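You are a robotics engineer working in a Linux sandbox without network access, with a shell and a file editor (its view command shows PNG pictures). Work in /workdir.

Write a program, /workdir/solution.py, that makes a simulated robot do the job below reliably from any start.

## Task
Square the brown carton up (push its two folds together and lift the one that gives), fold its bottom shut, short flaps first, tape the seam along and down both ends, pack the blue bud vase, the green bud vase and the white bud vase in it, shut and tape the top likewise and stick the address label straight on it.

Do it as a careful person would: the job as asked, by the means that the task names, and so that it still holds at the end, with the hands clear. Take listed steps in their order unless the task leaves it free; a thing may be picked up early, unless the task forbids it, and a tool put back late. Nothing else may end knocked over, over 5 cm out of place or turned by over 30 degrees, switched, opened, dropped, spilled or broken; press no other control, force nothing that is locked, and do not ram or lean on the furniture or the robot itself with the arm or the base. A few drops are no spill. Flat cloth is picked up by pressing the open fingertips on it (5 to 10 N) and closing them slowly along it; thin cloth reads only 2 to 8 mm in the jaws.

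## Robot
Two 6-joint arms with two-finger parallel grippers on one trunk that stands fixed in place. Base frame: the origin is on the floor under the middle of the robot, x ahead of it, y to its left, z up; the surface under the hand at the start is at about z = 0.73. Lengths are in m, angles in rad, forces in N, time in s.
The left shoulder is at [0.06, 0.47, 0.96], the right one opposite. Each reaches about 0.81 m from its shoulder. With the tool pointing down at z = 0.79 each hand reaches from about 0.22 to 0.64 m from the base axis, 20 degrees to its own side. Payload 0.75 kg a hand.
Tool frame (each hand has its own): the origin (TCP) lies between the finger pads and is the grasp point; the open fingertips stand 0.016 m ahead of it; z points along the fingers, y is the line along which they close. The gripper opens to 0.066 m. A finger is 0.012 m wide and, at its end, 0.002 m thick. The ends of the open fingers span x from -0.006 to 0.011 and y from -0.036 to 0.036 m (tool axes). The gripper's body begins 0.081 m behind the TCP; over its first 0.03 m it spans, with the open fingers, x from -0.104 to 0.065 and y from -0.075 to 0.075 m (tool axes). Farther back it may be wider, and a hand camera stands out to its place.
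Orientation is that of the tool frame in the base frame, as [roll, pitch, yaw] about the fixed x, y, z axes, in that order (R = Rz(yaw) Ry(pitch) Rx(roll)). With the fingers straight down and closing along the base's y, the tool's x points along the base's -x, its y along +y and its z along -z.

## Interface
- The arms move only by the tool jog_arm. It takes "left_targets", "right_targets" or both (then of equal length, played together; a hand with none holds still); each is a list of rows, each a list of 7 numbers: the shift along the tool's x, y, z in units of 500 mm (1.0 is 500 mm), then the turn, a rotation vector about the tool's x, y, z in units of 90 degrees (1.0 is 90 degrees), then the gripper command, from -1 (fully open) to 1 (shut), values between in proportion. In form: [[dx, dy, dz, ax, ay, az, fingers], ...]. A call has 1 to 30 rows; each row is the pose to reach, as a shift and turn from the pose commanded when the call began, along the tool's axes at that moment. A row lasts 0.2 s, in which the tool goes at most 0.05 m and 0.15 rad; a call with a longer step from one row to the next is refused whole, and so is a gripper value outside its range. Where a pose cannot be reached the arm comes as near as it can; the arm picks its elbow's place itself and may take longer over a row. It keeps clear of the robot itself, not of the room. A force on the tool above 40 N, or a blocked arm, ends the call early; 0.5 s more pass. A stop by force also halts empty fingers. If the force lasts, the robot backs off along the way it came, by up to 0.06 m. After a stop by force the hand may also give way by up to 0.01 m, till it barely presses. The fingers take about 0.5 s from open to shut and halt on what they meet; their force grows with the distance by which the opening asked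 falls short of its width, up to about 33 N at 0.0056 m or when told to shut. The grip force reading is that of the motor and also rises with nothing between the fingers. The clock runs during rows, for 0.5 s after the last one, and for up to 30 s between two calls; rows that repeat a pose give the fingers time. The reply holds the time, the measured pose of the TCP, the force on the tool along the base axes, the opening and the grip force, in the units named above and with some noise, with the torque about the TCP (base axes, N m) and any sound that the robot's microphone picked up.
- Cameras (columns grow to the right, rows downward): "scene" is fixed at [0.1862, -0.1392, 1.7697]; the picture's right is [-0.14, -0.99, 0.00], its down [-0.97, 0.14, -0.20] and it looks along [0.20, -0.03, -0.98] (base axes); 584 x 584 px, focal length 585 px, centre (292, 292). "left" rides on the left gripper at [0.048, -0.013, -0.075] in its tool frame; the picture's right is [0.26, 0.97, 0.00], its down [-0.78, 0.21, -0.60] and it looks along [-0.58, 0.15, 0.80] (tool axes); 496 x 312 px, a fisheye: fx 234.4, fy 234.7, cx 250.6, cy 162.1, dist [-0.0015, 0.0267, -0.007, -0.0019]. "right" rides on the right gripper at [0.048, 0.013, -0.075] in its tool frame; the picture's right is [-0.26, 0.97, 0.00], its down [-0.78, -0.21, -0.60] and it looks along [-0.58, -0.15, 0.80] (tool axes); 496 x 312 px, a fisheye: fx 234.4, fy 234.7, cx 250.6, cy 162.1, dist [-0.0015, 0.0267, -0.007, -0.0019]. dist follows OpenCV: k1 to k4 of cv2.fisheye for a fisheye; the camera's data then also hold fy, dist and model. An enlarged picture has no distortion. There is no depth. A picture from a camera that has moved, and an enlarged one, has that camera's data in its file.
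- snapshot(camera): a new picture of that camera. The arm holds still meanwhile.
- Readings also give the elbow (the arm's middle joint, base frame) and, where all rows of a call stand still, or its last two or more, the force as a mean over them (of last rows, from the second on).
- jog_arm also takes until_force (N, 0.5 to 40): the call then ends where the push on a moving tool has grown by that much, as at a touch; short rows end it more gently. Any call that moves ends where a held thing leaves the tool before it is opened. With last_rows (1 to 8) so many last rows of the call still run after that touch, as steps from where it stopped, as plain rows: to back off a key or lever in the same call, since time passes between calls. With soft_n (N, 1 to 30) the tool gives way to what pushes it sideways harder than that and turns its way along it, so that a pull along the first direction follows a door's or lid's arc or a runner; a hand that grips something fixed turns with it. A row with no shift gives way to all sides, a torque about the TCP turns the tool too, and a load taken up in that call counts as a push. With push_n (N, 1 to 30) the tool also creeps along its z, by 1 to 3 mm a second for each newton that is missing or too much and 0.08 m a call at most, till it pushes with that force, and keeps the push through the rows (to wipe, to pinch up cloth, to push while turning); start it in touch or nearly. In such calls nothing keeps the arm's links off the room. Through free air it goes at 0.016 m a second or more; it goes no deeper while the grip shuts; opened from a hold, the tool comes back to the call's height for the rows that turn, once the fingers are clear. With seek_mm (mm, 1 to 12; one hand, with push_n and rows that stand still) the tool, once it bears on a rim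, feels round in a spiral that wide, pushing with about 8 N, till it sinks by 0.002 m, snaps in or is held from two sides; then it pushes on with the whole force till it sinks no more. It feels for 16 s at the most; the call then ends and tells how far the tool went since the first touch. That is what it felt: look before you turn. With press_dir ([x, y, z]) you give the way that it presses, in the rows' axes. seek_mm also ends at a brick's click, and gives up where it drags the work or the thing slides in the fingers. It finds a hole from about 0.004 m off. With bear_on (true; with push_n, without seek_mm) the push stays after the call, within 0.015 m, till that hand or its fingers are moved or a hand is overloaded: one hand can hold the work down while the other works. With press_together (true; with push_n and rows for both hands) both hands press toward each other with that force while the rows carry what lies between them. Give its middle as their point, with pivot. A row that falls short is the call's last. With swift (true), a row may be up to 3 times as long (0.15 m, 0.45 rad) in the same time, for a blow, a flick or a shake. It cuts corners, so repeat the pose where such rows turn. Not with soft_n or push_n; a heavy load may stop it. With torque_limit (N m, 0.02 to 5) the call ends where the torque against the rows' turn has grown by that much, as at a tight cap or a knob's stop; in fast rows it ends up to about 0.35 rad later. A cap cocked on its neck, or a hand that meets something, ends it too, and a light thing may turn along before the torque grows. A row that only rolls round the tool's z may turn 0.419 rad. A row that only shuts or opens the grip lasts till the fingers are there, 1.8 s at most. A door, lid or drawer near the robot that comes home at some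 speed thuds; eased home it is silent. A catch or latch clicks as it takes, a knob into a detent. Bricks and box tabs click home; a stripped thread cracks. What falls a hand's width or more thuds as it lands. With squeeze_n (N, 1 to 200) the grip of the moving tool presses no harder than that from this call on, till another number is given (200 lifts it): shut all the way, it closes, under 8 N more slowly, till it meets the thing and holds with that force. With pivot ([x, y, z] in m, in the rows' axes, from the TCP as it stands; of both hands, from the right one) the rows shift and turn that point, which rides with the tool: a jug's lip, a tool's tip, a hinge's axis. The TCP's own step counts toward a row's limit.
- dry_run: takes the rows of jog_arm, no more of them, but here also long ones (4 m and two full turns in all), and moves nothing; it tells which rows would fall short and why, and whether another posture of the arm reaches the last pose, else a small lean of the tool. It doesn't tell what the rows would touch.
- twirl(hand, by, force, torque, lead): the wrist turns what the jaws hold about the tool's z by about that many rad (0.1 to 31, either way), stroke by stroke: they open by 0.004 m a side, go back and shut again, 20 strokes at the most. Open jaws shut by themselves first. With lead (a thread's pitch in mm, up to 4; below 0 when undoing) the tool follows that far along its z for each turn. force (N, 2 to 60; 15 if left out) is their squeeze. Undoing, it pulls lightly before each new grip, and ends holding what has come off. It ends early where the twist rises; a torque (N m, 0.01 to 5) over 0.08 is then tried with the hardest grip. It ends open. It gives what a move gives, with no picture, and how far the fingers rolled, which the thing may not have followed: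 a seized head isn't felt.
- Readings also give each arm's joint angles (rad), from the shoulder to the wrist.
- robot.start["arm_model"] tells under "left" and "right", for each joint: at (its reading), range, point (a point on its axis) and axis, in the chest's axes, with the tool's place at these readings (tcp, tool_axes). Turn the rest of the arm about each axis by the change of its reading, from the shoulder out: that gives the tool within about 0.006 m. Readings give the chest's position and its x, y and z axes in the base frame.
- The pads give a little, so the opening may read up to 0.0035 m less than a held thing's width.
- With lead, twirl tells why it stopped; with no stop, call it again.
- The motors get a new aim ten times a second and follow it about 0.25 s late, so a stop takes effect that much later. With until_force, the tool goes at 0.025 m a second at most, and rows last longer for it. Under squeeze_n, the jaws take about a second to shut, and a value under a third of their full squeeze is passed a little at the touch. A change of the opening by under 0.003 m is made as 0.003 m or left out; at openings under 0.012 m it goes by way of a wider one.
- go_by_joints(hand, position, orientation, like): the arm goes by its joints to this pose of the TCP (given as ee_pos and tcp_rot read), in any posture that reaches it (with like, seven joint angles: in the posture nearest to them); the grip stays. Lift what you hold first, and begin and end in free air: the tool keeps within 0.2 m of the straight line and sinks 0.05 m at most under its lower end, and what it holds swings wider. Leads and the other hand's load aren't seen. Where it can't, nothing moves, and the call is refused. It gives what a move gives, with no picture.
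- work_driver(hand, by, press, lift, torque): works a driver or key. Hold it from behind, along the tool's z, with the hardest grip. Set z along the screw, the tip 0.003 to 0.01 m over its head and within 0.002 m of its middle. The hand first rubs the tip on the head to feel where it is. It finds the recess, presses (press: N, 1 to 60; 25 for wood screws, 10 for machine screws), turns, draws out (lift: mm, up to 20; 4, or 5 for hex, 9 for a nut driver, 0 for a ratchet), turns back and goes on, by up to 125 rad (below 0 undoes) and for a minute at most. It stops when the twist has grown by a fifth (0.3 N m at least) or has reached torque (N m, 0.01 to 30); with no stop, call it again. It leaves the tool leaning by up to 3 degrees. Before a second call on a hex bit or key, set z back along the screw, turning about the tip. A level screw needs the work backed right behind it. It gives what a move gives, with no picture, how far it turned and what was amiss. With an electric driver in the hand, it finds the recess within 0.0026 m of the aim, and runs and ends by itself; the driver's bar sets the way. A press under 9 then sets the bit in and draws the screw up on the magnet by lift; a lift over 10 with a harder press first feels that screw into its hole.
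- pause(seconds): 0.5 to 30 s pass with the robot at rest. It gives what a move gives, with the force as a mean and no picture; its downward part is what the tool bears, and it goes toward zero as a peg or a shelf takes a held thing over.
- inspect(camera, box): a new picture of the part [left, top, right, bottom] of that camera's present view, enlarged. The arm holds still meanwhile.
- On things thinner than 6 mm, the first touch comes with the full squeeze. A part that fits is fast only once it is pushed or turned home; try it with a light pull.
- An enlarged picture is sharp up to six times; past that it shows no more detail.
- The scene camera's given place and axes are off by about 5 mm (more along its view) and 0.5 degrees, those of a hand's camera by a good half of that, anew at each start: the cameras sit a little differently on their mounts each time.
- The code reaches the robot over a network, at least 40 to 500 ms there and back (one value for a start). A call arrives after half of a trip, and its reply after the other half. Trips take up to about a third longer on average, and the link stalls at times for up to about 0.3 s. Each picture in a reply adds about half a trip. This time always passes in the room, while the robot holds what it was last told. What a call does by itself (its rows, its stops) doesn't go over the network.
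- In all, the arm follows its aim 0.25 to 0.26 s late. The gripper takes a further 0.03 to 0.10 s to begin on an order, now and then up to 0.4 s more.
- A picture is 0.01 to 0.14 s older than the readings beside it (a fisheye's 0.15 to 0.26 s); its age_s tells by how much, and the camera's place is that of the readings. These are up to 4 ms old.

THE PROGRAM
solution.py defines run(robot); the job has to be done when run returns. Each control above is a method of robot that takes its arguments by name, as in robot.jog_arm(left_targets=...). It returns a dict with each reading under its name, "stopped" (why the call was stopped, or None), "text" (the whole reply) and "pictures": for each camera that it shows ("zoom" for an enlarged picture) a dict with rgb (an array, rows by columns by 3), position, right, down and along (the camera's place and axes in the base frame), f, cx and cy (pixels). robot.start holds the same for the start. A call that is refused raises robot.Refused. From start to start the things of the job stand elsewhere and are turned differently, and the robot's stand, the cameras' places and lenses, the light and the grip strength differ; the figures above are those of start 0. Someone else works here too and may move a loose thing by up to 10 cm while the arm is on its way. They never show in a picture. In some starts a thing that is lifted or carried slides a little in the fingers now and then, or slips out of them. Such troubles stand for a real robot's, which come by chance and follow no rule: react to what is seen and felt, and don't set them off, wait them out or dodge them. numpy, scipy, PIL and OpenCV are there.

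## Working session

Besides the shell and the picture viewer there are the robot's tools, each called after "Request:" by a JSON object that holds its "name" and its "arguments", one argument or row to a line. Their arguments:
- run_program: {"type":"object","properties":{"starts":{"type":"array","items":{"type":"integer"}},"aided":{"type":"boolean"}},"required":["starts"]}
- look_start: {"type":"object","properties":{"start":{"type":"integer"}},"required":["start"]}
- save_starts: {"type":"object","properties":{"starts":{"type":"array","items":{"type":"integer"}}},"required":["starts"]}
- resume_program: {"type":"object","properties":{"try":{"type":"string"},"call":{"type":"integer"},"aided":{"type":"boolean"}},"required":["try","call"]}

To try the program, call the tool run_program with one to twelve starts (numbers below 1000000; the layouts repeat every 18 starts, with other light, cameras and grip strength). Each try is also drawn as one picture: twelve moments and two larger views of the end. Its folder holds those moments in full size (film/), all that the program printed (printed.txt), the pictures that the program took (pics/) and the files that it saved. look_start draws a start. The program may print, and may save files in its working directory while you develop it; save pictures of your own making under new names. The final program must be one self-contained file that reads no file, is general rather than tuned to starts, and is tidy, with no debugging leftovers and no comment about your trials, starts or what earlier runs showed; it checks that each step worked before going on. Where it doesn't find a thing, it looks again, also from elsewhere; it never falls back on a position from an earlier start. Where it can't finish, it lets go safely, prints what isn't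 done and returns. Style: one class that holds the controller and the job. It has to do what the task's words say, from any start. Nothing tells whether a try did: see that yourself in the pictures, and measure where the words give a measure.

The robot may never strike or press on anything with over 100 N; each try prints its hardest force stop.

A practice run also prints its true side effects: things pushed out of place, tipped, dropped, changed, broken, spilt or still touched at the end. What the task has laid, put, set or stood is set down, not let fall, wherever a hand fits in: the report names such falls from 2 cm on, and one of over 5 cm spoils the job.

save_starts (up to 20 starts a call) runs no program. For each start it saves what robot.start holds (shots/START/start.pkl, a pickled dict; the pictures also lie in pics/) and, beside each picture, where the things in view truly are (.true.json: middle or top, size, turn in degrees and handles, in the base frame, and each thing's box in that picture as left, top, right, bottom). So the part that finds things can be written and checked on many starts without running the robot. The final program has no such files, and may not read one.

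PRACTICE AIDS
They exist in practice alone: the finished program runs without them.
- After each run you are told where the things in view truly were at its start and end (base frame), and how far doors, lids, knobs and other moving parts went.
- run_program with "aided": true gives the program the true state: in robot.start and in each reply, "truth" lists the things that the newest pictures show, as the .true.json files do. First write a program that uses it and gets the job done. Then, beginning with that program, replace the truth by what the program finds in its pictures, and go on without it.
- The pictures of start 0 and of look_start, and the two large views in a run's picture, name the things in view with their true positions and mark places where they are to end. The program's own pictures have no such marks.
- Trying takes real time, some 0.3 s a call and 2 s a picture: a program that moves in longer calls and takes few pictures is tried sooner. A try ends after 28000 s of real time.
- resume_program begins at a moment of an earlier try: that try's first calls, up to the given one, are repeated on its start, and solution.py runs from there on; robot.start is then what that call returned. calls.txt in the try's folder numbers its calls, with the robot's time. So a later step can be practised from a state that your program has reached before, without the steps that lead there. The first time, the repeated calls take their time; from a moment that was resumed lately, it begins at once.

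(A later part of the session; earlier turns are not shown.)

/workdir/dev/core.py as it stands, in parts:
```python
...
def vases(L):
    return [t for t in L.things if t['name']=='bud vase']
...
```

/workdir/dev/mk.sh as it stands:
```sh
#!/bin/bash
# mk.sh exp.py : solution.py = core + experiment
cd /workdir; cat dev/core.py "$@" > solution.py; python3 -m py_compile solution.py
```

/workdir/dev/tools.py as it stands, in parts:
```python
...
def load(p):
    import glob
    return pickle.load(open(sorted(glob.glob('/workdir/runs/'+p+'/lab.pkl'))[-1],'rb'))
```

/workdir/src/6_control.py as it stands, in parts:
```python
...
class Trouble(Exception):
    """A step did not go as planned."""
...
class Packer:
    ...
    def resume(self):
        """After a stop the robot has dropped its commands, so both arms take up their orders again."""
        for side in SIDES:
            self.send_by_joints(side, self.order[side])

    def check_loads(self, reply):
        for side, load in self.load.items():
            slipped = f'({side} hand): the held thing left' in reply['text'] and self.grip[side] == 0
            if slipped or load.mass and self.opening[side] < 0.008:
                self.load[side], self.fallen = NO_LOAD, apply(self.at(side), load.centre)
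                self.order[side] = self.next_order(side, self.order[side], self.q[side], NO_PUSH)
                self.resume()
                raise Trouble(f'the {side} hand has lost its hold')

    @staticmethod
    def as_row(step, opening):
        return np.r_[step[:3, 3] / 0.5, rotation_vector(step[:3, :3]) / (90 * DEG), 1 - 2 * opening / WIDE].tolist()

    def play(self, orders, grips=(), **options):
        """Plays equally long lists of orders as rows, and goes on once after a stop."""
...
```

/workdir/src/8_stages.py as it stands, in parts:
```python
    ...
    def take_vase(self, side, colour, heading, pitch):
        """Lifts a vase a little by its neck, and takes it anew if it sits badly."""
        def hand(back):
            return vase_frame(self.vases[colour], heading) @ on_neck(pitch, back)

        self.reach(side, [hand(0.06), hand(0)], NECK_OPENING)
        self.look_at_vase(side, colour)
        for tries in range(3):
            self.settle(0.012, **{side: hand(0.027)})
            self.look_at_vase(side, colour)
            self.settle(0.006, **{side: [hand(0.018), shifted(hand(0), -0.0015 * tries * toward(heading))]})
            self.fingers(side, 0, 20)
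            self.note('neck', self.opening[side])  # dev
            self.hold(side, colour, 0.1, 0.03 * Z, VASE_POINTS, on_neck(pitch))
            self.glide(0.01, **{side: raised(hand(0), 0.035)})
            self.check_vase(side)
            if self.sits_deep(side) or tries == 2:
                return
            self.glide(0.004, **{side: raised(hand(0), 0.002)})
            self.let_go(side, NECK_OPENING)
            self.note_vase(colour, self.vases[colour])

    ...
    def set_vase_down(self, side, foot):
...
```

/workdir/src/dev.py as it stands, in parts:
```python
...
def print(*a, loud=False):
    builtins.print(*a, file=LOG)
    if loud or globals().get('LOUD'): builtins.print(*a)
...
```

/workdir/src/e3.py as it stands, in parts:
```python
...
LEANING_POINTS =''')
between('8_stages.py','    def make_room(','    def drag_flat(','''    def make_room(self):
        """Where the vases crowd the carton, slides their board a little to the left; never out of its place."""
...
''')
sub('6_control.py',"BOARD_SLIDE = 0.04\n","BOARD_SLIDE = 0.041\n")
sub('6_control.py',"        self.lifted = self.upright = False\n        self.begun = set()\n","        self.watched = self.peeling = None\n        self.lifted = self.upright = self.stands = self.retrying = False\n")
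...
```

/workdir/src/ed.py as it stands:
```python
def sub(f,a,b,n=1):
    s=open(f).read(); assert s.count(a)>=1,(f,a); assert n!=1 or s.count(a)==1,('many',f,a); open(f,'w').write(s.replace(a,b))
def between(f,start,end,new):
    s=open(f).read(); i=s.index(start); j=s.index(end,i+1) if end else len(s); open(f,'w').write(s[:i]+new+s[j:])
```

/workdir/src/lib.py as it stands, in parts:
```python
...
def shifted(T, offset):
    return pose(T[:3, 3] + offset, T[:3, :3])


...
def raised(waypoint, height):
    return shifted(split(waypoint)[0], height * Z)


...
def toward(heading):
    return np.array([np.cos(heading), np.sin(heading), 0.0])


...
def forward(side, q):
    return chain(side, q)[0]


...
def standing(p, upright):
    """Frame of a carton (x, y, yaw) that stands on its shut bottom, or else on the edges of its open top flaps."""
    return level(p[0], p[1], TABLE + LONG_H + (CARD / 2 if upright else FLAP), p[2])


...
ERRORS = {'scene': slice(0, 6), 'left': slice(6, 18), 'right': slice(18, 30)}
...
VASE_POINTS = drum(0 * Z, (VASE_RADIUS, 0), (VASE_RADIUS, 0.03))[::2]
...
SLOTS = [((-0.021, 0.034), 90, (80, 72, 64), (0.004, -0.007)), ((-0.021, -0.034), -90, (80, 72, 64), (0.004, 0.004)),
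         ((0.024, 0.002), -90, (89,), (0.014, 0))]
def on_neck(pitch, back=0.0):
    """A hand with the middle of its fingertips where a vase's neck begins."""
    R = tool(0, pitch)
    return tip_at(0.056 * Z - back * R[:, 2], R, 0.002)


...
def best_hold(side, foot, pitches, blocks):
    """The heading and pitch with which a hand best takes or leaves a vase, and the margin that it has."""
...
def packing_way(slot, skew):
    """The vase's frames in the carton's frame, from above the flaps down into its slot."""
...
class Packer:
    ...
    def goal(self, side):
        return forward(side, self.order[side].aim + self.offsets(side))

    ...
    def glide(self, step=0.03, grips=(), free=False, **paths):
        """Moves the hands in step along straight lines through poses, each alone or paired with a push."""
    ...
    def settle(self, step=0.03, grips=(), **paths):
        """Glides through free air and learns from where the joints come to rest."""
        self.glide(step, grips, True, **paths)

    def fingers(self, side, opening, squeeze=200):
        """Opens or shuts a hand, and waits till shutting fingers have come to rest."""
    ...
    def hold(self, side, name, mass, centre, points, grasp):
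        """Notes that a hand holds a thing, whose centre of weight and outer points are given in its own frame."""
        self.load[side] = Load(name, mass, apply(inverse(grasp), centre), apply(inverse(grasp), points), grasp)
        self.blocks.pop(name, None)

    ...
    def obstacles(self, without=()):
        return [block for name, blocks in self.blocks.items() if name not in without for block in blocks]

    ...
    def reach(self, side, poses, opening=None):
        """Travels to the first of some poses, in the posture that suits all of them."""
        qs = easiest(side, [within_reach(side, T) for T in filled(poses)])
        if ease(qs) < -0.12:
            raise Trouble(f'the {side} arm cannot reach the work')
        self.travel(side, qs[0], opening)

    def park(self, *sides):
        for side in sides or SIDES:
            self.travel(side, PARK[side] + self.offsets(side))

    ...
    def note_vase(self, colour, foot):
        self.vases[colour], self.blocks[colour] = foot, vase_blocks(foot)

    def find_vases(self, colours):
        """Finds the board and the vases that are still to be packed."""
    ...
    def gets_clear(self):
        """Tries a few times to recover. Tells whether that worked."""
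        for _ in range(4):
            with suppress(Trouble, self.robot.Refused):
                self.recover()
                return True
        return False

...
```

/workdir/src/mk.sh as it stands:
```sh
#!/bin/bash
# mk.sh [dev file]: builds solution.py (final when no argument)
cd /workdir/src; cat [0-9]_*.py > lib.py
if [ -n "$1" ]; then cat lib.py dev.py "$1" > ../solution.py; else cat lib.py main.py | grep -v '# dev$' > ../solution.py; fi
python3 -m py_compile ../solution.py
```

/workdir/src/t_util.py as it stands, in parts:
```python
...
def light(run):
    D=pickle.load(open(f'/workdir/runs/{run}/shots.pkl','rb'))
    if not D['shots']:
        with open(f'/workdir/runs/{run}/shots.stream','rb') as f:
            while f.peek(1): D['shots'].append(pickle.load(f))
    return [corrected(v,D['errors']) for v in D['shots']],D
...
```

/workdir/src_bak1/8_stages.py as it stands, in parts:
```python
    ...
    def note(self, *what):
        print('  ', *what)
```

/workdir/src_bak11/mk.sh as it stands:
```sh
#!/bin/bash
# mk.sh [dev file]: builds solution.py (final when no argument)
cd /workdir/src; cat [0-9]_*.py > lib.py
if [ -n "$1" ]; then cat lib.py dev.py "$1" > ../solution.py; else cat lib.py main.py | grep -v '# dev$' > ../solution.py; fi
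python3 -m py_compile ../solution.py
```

```bash
cd /workdir/src; python3 - <<'EOF'
from ed import *
sub('8_stages.py','''            self.settle(0.006, **{side: [hand(0.018), shifted(hand(0), -0.0015 * tries * toward(heading))]})
            self.fingers(side, 0, 20)
            self.note('neck', self.opening[side])  # dev
            self.hold(side, colour, 0.1, 0.03 * Z, VASE_POINTS, on_neck(pitch))
            self.glide(0.01, **{side: raised(hand(0), 0.035)})
''','''            deep = shifted(hand(0), -0.0015 * ((2 + tries) * Z + tries * toward(heading)))
            self.settle(0.006, **{side: [hand(0.018), deep]})
            self.fingers(side, 0, 20)
            self.note('neck', self.opening[side])  # dev
            self.hold(side, colour, 0.1, 0.03 * Z, VASE_POINTS, on_neck(pitch))
            self.glide(0.01, **{side: [raised(deep, up) for up in (0.002, 0.004, 0.006, 0.009, 0.038)]})
''')
sub('8_stages.py','''"""Lifts a vase a little by its neck, and takes it anew if it sits badly."""''','''"""Lifts a vase a little, anew if it sits badly. The tips shut on its shoulder and slide up to its neck."""''')
EOF
cat > x/v5.py <<'EOF'
STATE = '136_start4062/m9'
LOUD = 0
def experiment(J):
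    J.find_vases(list(J.vases)); J.park()
    deep = J.sits_deep
    J.sits_deep = lambda side: deep(side) or True
    look = J.look_at_vase
    for k in range(20):
        colour = 'green'
        bias = (0, 0, 0, 0, 0, 0, 0.003, 0.003, 0.003, 0.003, 0.005, 0.005, 0.005, 0.005, 0.007, 0.007, 0.007, 0.009, 0.009, 0.009)[k]
        try:
            (heading, pitch), margin = best_hold('right', J.vases[colour], SLOTS[1][2], J.obstacles([colour]))
            print('CYCLE', k, colour, pitch, bias)
            home = J.vases[colour].copy()
            def biased(side, colour):
                look(side, colour); J.note_vase(colour, J.vases[colour] + bias * toward(heading))
            J.look_at_vase = biased
            J.take_vase('right', colour, heading, pitch)
            T = J.goal('right')
            J.reach('right', [standing(J.box, True) @ W @ on_neck(pitch) for W in packing_way(SLOTS[1], 0)])
            J.reach('right', [T])
            deep('right')
            J.set_vase_down('right', home + bias * toward(heading))
            J.note_vase(colour, home)
        except Trouble as e:
            print('TROUBLE', e); J.gets_clear(); J.find_vases(list(J.vases)); J.park()
EOF
./mk.sh x/v5.py
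```

```text
(no output)
```

Request:
{"name": "resume_program", "arguments": {
  "try": "136_start4062",
  "call": 635
}}

```text
start 4062: the program ran to its end; ended at 1035 s after 70 calls; force stops 0; side effects: vase green is still touched; picture: runs/141_start4062/film.png
truly, at the start (base frame, m): brown carton middle [0.361, -0.284, 0.732], turned -46.0 degrees; bud vase middle [0.359, -0.016, 0.777], turned -98.0 degrees; brown carton inside top [0.331, -0.313, 0.798], turned -46.0 degrees; bud vase middle [0.364, 0.08, 0.777], turned -98.0 degrees; bud vase middle [0.28, 0.039, 0.777], turned -98.0 degrees; address label middle [0.491, -0.092, 0.805], turned -92.0 degrees; brown carton left wall middle [0.337, -0.258, 0.738], turned to 2.0 degrees (shut 90.0, open 0.0); brown carton left bottom flap middle [0.281, -0.312, 0.738], turned to 0.0 degrees (shut 90.0, open 0.0); brown carton front bottom flap middle [0.303, -0.34, 0.732], turned to 0.1 degrees (shut 90.0, open 0.0); brown carton left top flap middle [0.393, -0.205, 0.738], turned to 0.0 degrees (shut 90.0, open 0.0); brown carton front top flap middle [0.42, -0.228, 0.732], turned to 0.0 degrees (shut 90.0, open 0.0); brown carton back wall middle [0.451, -0.378, 0.74], turned to 178.0 degrees (shut 90.0, open 0.0); brown carton back bottom flap middle [0.392, -0.434, 0.74], turned to 0.0 degrees (shut 90.0, open 0.0); brown carton back top flap middle [0.51, -0.321, 0.74], turned to -0.2 degrees (shut 90.0, open 0.0); vase board middle [0.323, 0.038, 0.736], turned 82.0 degrees; label feeder middle [0.523, -0.093, 0.767], turned -92.0 degrees
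truly, at the end (base frame, m): brown carton middle [0.425, -0.167, 0.78], turned -38.0 degrees; bud vase middle [0.379, -0.257, 0.77], turned 78.0 degrees; brown carton inside top [0.384, -0.219, 0.738], turned -38.0 degrees; bud vase middle [0.157, -0.249, 0.96], turned -88.0 degrees; bud vase middle [0.28, 0.039, 0.777], turned -98.0 degrees; address label middle [0.491, -0.092, 0.805], turned -92.0 degrees; brown carton left top flap middle [0.304, -0.158, 0.857], turned to -0.0 degrees (shut 90.0, open 0.0); brown carton back top flap middle [0.34, -0.279, 0.861], turned to -11.6 degrees (shut 90.0, open 0.0); vase board middle [0.323, 0.038, 0.736], turned 82.0 degrees; brown carton left wall middle [0.304, -0.158, 0.78], turned to 89.0 degrees (shut 90.0, open 0.0); brown carton back wall middle [0.344, -0.274, 0.78], turned to 91.0 degrees (shut 90.0, open 0.0); brown carton front top flap middle [0.429, -0.162, 0.861], turned to -10.7 degrees (shut 90.0, open 0.0); brown carton left bottom flap middle [0.331, -0.178, 0.736], turned to 89.8 degrees (shut 90.0, open 0.0); brown carton back bottom flap middle [0.365, -0.247, 0.732], turned to 90.0 degrees (shut 90.0, open 0.0); brown carton right top flap middle [0.465, -0.282, 0.857], turned to 0.0 degrees (shut 90.0, open 0.0); label feeder middle [0.523, -0.093, 0.767], turned -92.0 degrees
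truly, parts that move: brown carton left wall turns from 90 (shut) to 0 (open) degrees: 2 at the start, 2 to 89 on the way, 89 at the end; brown carton left bottom flap turns from 90 (shut) to 0 (open) degrees: 0 at the start, 0 to 89.8 on the way, 89.8 at the end; brown carton front bottom flap turns from 90 (shut) to 0 (open) degrees: 0.1 at the start, 0.1 to 90.1 on the way, 90.1 at the end; brown carton left top flap turns from 90 (shut) to 0 (open) degrees: 0 at the start, 0 to 0 on the way, -0 at the end; brown carton front top flap turns from 90 (shut) to 0 (open) degrees: 0 at the start, -10.7 to 0 on the way, -10.7 at the end; brown carton back wall turns from 90 (shut) to 0 (open) degrees: 178 at the start, 91 to 178 on the way, 91 at the end; brown carton back bottom flap turns from 90 (shut) to 0 (open) degrees: 0 at the start, 0 to 90 on the way, 90 at the end; brown carton back top flap turns from 90 (shut) to 0 (open) degrees: -0.2 at the start, -11.6 to -0.2 on the way, -11.6 at the end
TROUBLE 9 call 680 <run_path>.Trouble: the right hand has lost its hold
 find_vases
    for colour, foot in zip(colours, self.search_table('a vase', 'left', [*guess, BOARD_TOP], 0.32, fit)):
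                                     ~~~~~~~~~~~~~~~~~^^^^^^^^^^^^^^^^^^^^^^^^^^^^^^^^^^^^^^^^^^^^^^^^^^
  File "solution.py", line 1478, in search_table
    return self.search(what, centre, 0.25, self.tour(side, centre, distance, 5, (60, 72, 85)), fit)
           ~~~~~~~~~~~^^^^^^^^^^^^^^^^^^^^^^^^^^^^^^^^^^^^^^^^^^^^^^^^^^^^^^^^^^^^^^^^^^^^^^^^^^^^^
  File "solution.py", line 1475, in search
    raise Trouble(what + ' was not found')
<run_path>.Trouble: a vase was not found

end 1035.2 calls 705 real 62 step 9 MB 210
```

```bash
cd /workdir/runs; grep -v "^  File\|^    [a-z~^].*(\|Traceback\|^ *[~^]*$\|^<run_path>\|vase green \[\|vase white \[" 141_start4062/log.txt | cut -c1-140 | tr '\n' ' ' | sed 's/CYCLE/\n/g' | sed 's/  */ /g' | cut -c1-400
```

```text
 0 green 72 0 neck 0.0204 seat [-5.086 1.758 0.035] 0.0202 seat [-6.217 0.888 0.052] 0.0196 
 1 green 72 0 neck 0.0392 >> 678 ['stopped in row 4 (right hand): the held thing left the tool; the commanded pose is now the measured one'] TROUBLE the right hand has lost its hold TROUBLE 9 call 680 <run_path>.Trouble: the right hand has lost its hold ion.py", line 2649, in experiment J.take_vase('right', colour, heading, pitch) l [0.18 0.252 0.983] e[-2 2 1] F[ 2 -1 -2] r [0.367 0.085 0.806] e[
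```

```bash
cd /workdir/src; cat > t65.py <<'EOF'
from t_util import *
import sys
for run in sys.argv[1:]:
    V,D=light(run); L=[e for e in D['log'] if e[0]=='right']; off=D['errors'][ERRORS['right']][:6]
    print(run)
    for i,e in enumerate(L[:-1]):
        if e[6]==0 and i>2 and (L[i+1][6]==0.1 or i==len(L)-4):
            s=''
            for j in (i-3,i-2,i-1,i):
                A,G=forward('right',L[j][2]+off),forward('right',L[j][3][0]+off)
                s+=' z%.1f e%s'%(1000*G[2,3]-742,np.round(1000*(A-G)[:3,3]).astype(int))
            print(s, np.round(1000*(L[i-1][2]-L[i-1][3][0])[:5]).astype(int))
EOF
python3 t65.py 141_start4062 140_start4062 | head -24; cat ../runs/141_start4062/log.txt | head -14 | cut -c1-150
```

```text
141_start4062
 z128.9 e[0 0 0] z97.5 e[ 0  0 -1] z68.8 e[0 1 1] z68.8 e[4 4 6] [ 0  3 -9 -1  5]
 z128.9 e[-1  1  4] z97.5 e[-2 -2 -3] z68.8 e[ 0 -2 -4] z68.8 e[ 0 -1 -3] [-1  7 -2 -1  8]
140_start4062
 z128.9 e[1 0 0] z97.5 e[1 0 1] z71.8 e[ 1  1 -1] z71.8 e[2 3 4] [ 0  4 -5 -3  0]
 z132.0 e[1 2 0] z99.0 e[-1 -1  0] z72.0 e[-1  0 -1] z72.0 e[ 0  0 -1] [ 2  5 -7 -2  8]
 z128.9 e[ 0 -2  0] z97.5 e[0 0 2] z71.8 e[-1  0  2] z71.8 e[1 2 3] [ 1 -8  9  1 -7]
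 z132.0 e[ 0  1 -1] z99.0 e[-1  0  1] z72.0 e[-2  0 -1] z72.0 e[-1  1  0] [ 4 -3  8  0 -5]
 z128.9 e[-1  0  0] z97.5 e[0 3 5] z71.8 e[1 1 0] z71.8 e[3 4 4] [-1  4 -7 -1  1]
 z73.8 e[1 1 1] z97.5 e[-1 -2  1] z71.8 e[0 1 2] z71.8 e[2 3 4] [ 0 -4  4 -1 -6]
 z132.0 e[0 1 0] z99.0 e[-1 -1  0] z72.0 e[-1  1  0] z72.0 e[-1  1  0] [ 2  3 -6  0  5]
 z128.9 e[0 0 0] z97.5 e[1 1 3] z71.8 e[1 1 1] z71.8 e[2 3 4] [ 0  1 -5  0  1]
 z132.0 e[1 0 3] z99.0 e[-2 -1  0] z72.0 e[-1  0 -2] z72.0 e[-2  1 -1] [ 2  2  2 -2 -2]
 z128.9 e[-1  0  0] z97.5 e[0 0 1] z71.8 e[1 1 1] z71.8 e[3 4 5] [ 0 -2  1 -1 -4]
 z73.8 e[ 0 -1 -2] z97.5 e[ 1 -2 -1] z71.8 e[0 1 1] z71.8 e[3 3 2] [ 1  3 -9 -1  7]
 z132.0 e[1 0 1] z99.0 e[0 0 0] z72.0 e[-1  0 -1] z72.0 e[-1  1  0] [ 2  4 -5 -2  7]
 z128.9 e[-1 -1 -2] z97.5 e[ 1 -1  2] z71.8 e[1 0 2] z71.8 e[2 3 4] [-1 -3  1  0  0]
 z73.8 e[ 0 -1 -3] z97.5 e[0 0 1] z71.8 e[ 1 -1  0] z71.8 e[4 3 3] [-2 -3  5 -1 -3]
 z132.0 e[0 1 2] z99.0 e[ 0 -1 -1] z72.0 e[ 0 -1 -1] z72.0 e[-1  0 -2] [ 0  2 -1 -2  4]
 z128.9 e[0 1 8] z97.5 e[1 1 1] z71.8 e[ 0 -1  0] z71.8 e[1 3 4] [ 0 -4  7 -4 -1]
 z132.0 e[0 0 1] z99.0 e[0 1 2] z72.0 e[ 0  0 -1] z72.0 e[0 0 0] [ 0  0  2  0 -4]
 z128.9 e[1 0 1] z97.5 e[ 1  0 -1] z71.8 e[1 0 0] z71.8 e[3 4 4] [-1  3 -6  0  3]
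 z132.0 e[ 1 -1  0] z99.0 e[-2  1  1] z72.0 e[-2  0  2] z72.0 e[-2  0  2] [ 5 -5  3 -2  2]
 z128.9 e[0 0 1] z97.5 e[-1 -1 -3] z71.8 e[-1  0 -1] z71.8 e[2 4 4] [ 2  6 -9 -1 11]
CYCLE 0 green 72 0
   vase green [1.6 1.6 0. ]
   vase green [0.8 1.  0. ]
   neck 0.0204
   seat [-5.086  1.758  0.035] 0.0202
   seat [-6.217  0.888  0.052] 0.0196
CYCLE 1 green 72 0
   vase green [-2.4 -2.8  0. ]
   vase green [0.8 3.8 0. ]
   neck 0.0392
   >> 678 ['stopped in row 4 (right hand): the held thing left the tool; the commanded pose is now the measured one']
TROUBLE the right hand has lost its hold
TROUBLE 9 call 680 <run_path>.Trouble: the right hand has lost its hold
ion.py", line 2649, in experiment
```

```bash
cd /workdir/src; python3 - <<'EOF'
from ed import *
sub('8_stages.py','''            deep = shifted(hand(0), -0.0015 * ((2 + tries) * Z + tries * toward(heading)))
            self.settle(0.006, **{side: [hand(0.018), deep]})
''','''            self.settle(0.006, **{side: [hand(0.018), shifted(hand(0), -0.0015 * tries * toward(heading))]})
''')
sub('8_stages.py','''[raised(deep, up) for up in (0.002, 0.004, 0.006, 0.009, 0.038)]''','''[raised(hand(0), up) for up in (0.002, 0.005, 0.035)]''')
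sub('8_stages.py','''"""Lifts a vase a little, anew if it sits badly. The tips shut on its shoulder and slide up to its neck."""''','''"""Lifts a vase a little by its neck, and takes it anew if it sits badly."""''')
sub('6_control.py','''                self.resume()
                raise Trouble(f'the {side} hand has lost its hold')
''','''                self.resume()
                self.play({side: [self.order[side]] * 5})
                if load.mass and self.opening[side] > 0.008:
                    self.load[side] = load
                raise Trouble(f'the {side} hand has lost its hold')
''')
sub('6_control.py','''    def check_loads(self, reply):
''','''    def check_loads(self, reply):
        """Halts when a thing has slipped. It counts as gone unless the shutting fingers have caught it again."""
''')
EOF
cat > x/v5.py <<'EOF'
STATE = '136_start4062/m9'
LOUD = 0
def experiment(J):
    J.find_vases(list(J.vases)); J.park()
    deep = J.sits_deep
    J.sits_deep = lambda side: deep(side) or True
    look = J.look_at_vase
    old = on_neck
    for k, (dz, dx) in enumerate([(2, 0)] * 3 + [(2, -1.5)] * 3 + [(1, -3)] * 3 + [(3, -1.5)] * 3 + [(0, 2)] * 4 + [(0, 4)] * 3 + [(0, 6)] * 3):
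        colour = 'green'
        globals()['on_neck'] = lambda pitch, back=0.0: shifted(old(pitch, back), [dx / 1000, 0, dz / 1000])
        try:
            (heading, pitch), margin = best_hold('right', J.vases[colour], SLOTS[1][2], J.obstacles([colour]))
            print('CYCLE', k, colour, pitch, 'dz', dz, 'dx', dx)
            home = J.vases[colour].copy()
            J.take_vase('right', colour, heading, pitch)
            T = J.goal('right')
            J.reach('right', [standing(J.box, True) @ W @ on_neck(pitch) for W in packing_way(SLOTS[1], 0)])
            J.reach('right', [T])
            deep('right')
            J.set_vase_down('right', home)
        except Trouble as e:
            print('TROUBLE', e, J.opening, J.load['right'].name); J.gets_clear(); J.find_vases(list(J.vases)); J.park()
EOF
./mk.sh x/v5.py
```

```text
(no output)
```

Request:
{"name": "resume_program", "arguments": {
  "try": "136_start4062",
  "call": 635
}}

```text
start 4062: the program ran to its end; ended at 1605 s after 544 calls; force stops 0; side effects: none; picture: runs/142_start4062/film.png
truly, at the start (base frame, m): brown carton middle [0.361, -0.284, 0.732], turned -46.0 degrees; bud vase middle [0.359, -0.016, 0.777], turned -98.0 degrees; brown carton inside top [0.331, -0.313, 0.798], turned -46.0 degrees; bud vase middle [0.364, 0.08, 0.777], turned -98.0 degrees; bud vase middle [0.28, 0.039, 0.777], turned -98.0 degrees; address label middle [0.491, -0.092, 0.805], turned -92.0 degrees; brown carton left wall middle [0.337, -0.258, 0.738], turned to 2.0 degrees (shut 90.0, open 0.0); brown carton left bottom flap middle [0.281, -0.312, 0.738], turned to 0.0 degrees (shut 90.0, open 0.0); brown carton front bottom flap middle [0.303, -0.34, 0.732], turned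 to 0.1 degrees (shut 90.0, open 0.0); brown carton left top flap middle [0.393, -0.205, 0.738], turned to 0.0 degrees (shut 90.0, open 0.0); brown carton front top flap middle [0.42, -0.228, 0.732], turned to 0.0 degrees (shut 90.0, open 0.0); brown carton back wall middle [0.451, -0.378, 0.74], turned to 178.0 degrees (shut 90.0, open 0.0); brown carton back bottom flap middle [0.392, -0.434, 0.74], turned to 0.0 degrees (shut 90.0, open 0.0); brown carton back top flap middle [0.51, -0.321, 0.74], turned to -0.2 degrees (shut 90.0, open 0.0); vase board middle [0.323, 0.038, 0.736], turned 82.0 degrees; label feeder middle [0.523, -0.093, 0.767], turned -92.0 degrees
truly, at the end (base frame, m): brown carton middle [0.425, -0.167, 0.78], turned -38.0 degrees; bud vase middle [0.379, -0.257, 0.77], turned 78.0 degrees; brown carton inside top [0.384, -0.219, 0.738], turned -38.0 degrees; bud vase middle [0.356, 0.07, 0.777], turned -103.0 degrees; bud vase middle [0.281, 0.041, 0.777], turned -98.0 degrees; address label middle [0.491, -0.092, 0.805], turned -92.0 degrees; vase board middle [0.325, 0.041, 0.736], turned 82.0 degrees; brown carton left top flap middle [0.304, -0.158, 0.857], turned to -0.0 degrees (shut 90.0, open 0.0); brown carton front top flap middle [0.429, -0.162, 0.861], turned to -10.7 degrees (shut 90.0, open 0.0); brown carton left wall middle [0.304, -0.158, 0.78], turned to 89.0 degrees (shut 90.0, open 0.0); label feeder middle [0.523, -0.093, 0.767], turned -92.0 degrees; brown carton left bottom flap middle [0.331, -0.178, 0.736], turned to 89.8 degrees (shut 90.0, open 0.0); brown carton front bottom flap middle [0.404, -0.193, 0.732], turned to 90.1 degrees (shut 90.0, open 0.0); brown carton back top flap middle [0.34, -0.279, 0.861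], turned to -11.6 degrees (shut 90.0, open 0.0); brown carton back bottom flap middle [0.365, -0.247, 0.732], turned to 90.0 degrees (shut 90.0, open 0.0); brown carton back wall middle [0.344, -0.274, 0.78], turned to 91.0 degrees (shut 90.0, open 0.0)
truly, parts that move: brown carton left wall turns from 90 (shut) to 0 (open) degrees: 2 at the start, 2 to 89 on the way, 89 at the end; brown carton left bottom flap turns from 90 (shut) to 0 (open) degrees: 0 at the start, 0 to 89.8 on the way, 89.8 at the end; brown carton front bottom flap turns from 90 (shut) to 0 (open) degrees: 0.1 at the start, 0.1 to 90.1 on the way, 90.1 at the end; brown carton left top flap turns from 90 (shut) to 0 (open) degrees: 0 at the start, 0 to 0 on the way, -0 at the end; brown carton front top flap turns from 90 (shut) to 0 (open) degrees: 0 at the start, -10.7 to 0 on the way, -10.7 at the end; brown carton back wall turns from 90 (shut) to 0 (open) degrees: 178 at the start, 91 to 178 on the way, 91 at the end; brown carton back bottom flap turns from 90 (shut) to 0 (open) degrees: 0 at the start, 0 to 90 on the way, 90 at the end; brown carton back top flap turns from 90 (shut) to 0 (open) degrees: -0.2 at the start, -11.6 to -0.2 on the way, -11.6 at the end
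TROUBLE 9 call 1091 <run_path>.Trouble: the right hand has lost its hold
end 1605.1 calls 1179 real 390 step 9 MB 190
```

```bash
cd /workdir/runs; grep -v "^  File\|^    [a-z~^].*(\|Traceback\|^ *[~^]*$\|^<run_path>\|vase green \[\|vase white \[" 142_start4062/log.txt | cut -c1-140 | tr '\n' ' ' | sed 's/CYCLE/\n/g' | sed 's/  */ /g' | cut -c1-330; cd ../src; python3 t65.py 142_start4062 | cut -c37-
```

```text
 0 green 72 dz 2 dx 0 neck 0.0202 seat [-3.049 0.142 -0.023] 0.0199 seat [-4.139 0.436 0.031] 0.0199 
 1 green 72 dz 2 dx 0 neck 0.0199 seat [1.865 0.351 0.002] 0.0199 seat [-0.719 0.059 -0.005] 0.0199 
 2 green 72 dz 2 dx 0 neck 0.0202 seat [ 0.739 -0.504 -0.005] 0.0199 seat [-2.778 0.053 0.029] 0.0199 
 3 green 72 dz 2 dx -1.5 neck 0.0199 seat [-0.349 -0.195 0.004] 0.0199 seat [-0.427 -0.466 0.01 ] 0.0196 
 4 green 72 dz 2 dx -1.5 neck 0.0199 seat [-4.74 -0.105 0.072] 0.0199 seat [-3.846 -0.077 0.016] 0.0199 
 5 green 72 dz 2 dx -1.5 neck 0.0196 seat [-0.99 0.137 0.009] 0.0196 seat [-1.088 0.309 0.007] 0.0196 
 6 green 72 dz 1 dx -3 neck 0.0199 seat [-2.273 0.795 0.03 ] 0.0199 seat [-0.937 0.85 0.001] 0.0196 
 7 green 72 dz 1 dx -3 neck 0.0196 seat [-4.332 0.794 0.041] 0.0196 seat [-4.684 0.579 0.011] 0.0196 
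 8 green 72 dz 1 dx -3 neck 0.0199 seat [-3.789 0.633 -0.009] 0.0199 seat [-4.817 -0.4 -0.029] 0.0196 
 9 green 72 dz 3 dx -1.5 neck 0.0199 seat [ 1.144 0.415 -0.001] 0.0196 seat [ 6.159 -1.607 0.047] 0.0196 
 10 green 72 dz 3 dx -1.5 neck 0.0196 seat [-0.719 0.057 0.003] 0.0196 seat [ 0.642 -0.328 0.002] 0.0196 
 11 green 72 dz 3 dx -1.5 neck 0.0196 seat [-0.314 -1.087 0.002] 0.0196 seat [8.838 0.579 0.042] 0.0193 
 12 green 72 dz 0 dx 2 neck 0.0199 seat [-6.686 -0.706 -0.004] 0.0196 seat [-9.227 0.133 0.067] 0.0193 
 13 green 72 dz 0 dx 2 neck 0.0202 seat [-0.64 0.332 -0. ] 0.0199 seat [1.205 1.126 0.008] 0.0196 
 14 green 72 dz 0 dx 2 neck 0.0202 seat [-2.217 1.511 -0. ] 0.0199 seat [-1.828 0.81 -0.006] 0.0199 
 15 green 72 dz 0 dx 2 neck 0.0202 seat [-2.565 1.319 -0.002] 0.0199 seat [-1.378 0.837 -0.002] 0.0196 
 16 green 72 dz 0 dx 4 neck 0.0193 seat [-6.642 0.446 0.009] 0.0193 seat [-6.936 0.945 0.003] 0.019 
 17 green 72 dz 0 dx 4 neck 0.0196 seat [-3.302 -0.238 -0.002] 0.0196 seat [-5.516 1.287 -0.007] 0.0193 
 18 green 72 dz 0 dx 4 neck 0.0378 >> 1088 ['stopped in row 4 (right hand): the held thing left the tool; the commanded pose is now the measured one'] TROUBLE the right hand has lost its hold {'left': 0.0658, 'right': 0.0204} green TROUBLE 9 call 1091 <run_path>.Trouble: the right hand has lost its hold l last): J.take_vase('rig
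 19 green 72 dz 0 dx 6 neck 0.0193 seat [-5.594 1.015 0.05 ] 0.0193 seat [-3.768 0.198 -0.01 ] 0.0193 
 20 green 72 dz 0 dx 6 neck 0.0179 seat [-6.702 -0.289 0.035] 0.0179 seat [-7.77 -0.438 0.026] 0.0179 
 21 green 72 dz 0 dx 6 neck 0.0193 seat [-5.145 1.043 0.02 ] 0.0193 seat [-6.702 -0.289 0.015] 0.0193 end 1605.1 calls 1179 real 390 step 9 MB 190 

8 e[2 0 0] z73.8 e[3 2 2] [-1  2 -5 -6  0]
73.8 e[-1 -1 -3] z73.8 e[1 2 1] [ 0  3  3 -1  0]
] z73.8 e[-2 -1 -2] z73.8 e[1 3 2] [1 0 6 1 3]
] z73.8 e[ 0 -2  0] z73.8 e[2 1 2] [-2 -6 12  2 -5]
] z73.8 e[ 0  0 -1] z73.8 e[1 3 2] [-1  2 -2  5 -1]
] z73.8 e[-2  0 -2] z73.8 e[-1  4  1] [ 2  4 -4  1  8]
] z72.8 e[ 0 -2 -1] z72.8 e[1 1 2] [-1 -3  8  0 -2]
] z72.8 e[-1  0  0] z72.8 e[1 4 3] [ 2  2 -4 -3  5]
] z72.8 e[-1  1  0] z72.8 e[1 4 3] [  4   5 -10  -5  12]
.8 e[ 1 -1 -1] z74.8 e[ 1  0 -1] [-2  1  0 -1  3]
4] z74.8 e[ 0  0 -2] z74.8 e[1 2 1] [ 1  5 -4  0  2]
3] z74.8 e[-2  1  0] z74.8 e[-1  4  1] [ 4  1 -2 -1  3]
] z71.8 e[ 0  1 -1] z71.8 e[1 4 4] [  1   7 -10   0   8]
71.8 e[-3 -2 -4] z71.8 e[-1  1 -1] [ 2  1 12  0  0]
71.8 e[0 0 0] z71.8 e[2 4 5] [ 0  2 -4  1  5]
71.8 e[-1  0 -2] z71.8 e[2 3 4] [ 1  1  3  0 -2]
] z71.8 e[-1  1  0] z71.8 e[1 4 3] [  4   5 -11  -4   8]
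71.8 e[-1  1  1] z71.8 e[1 4 4] [ 2 -2  2 -2 -5]
 z88.2 e[-1  0  0] z88.2 e[0 1 2] [ 0  0 -2  2  6]
] z71.8 e[-1  0 -2] z71.8 e[2 4 4] [ 2 -2  9 -3 -8]
] z71.8 e[0 2 1] z71.8 e[2 5 3] [  1   3 -10   1   2]
] z71.8 e[-1  1  0] z71.8 e[0 4 4] [ 2  3 -5  0  2]
```

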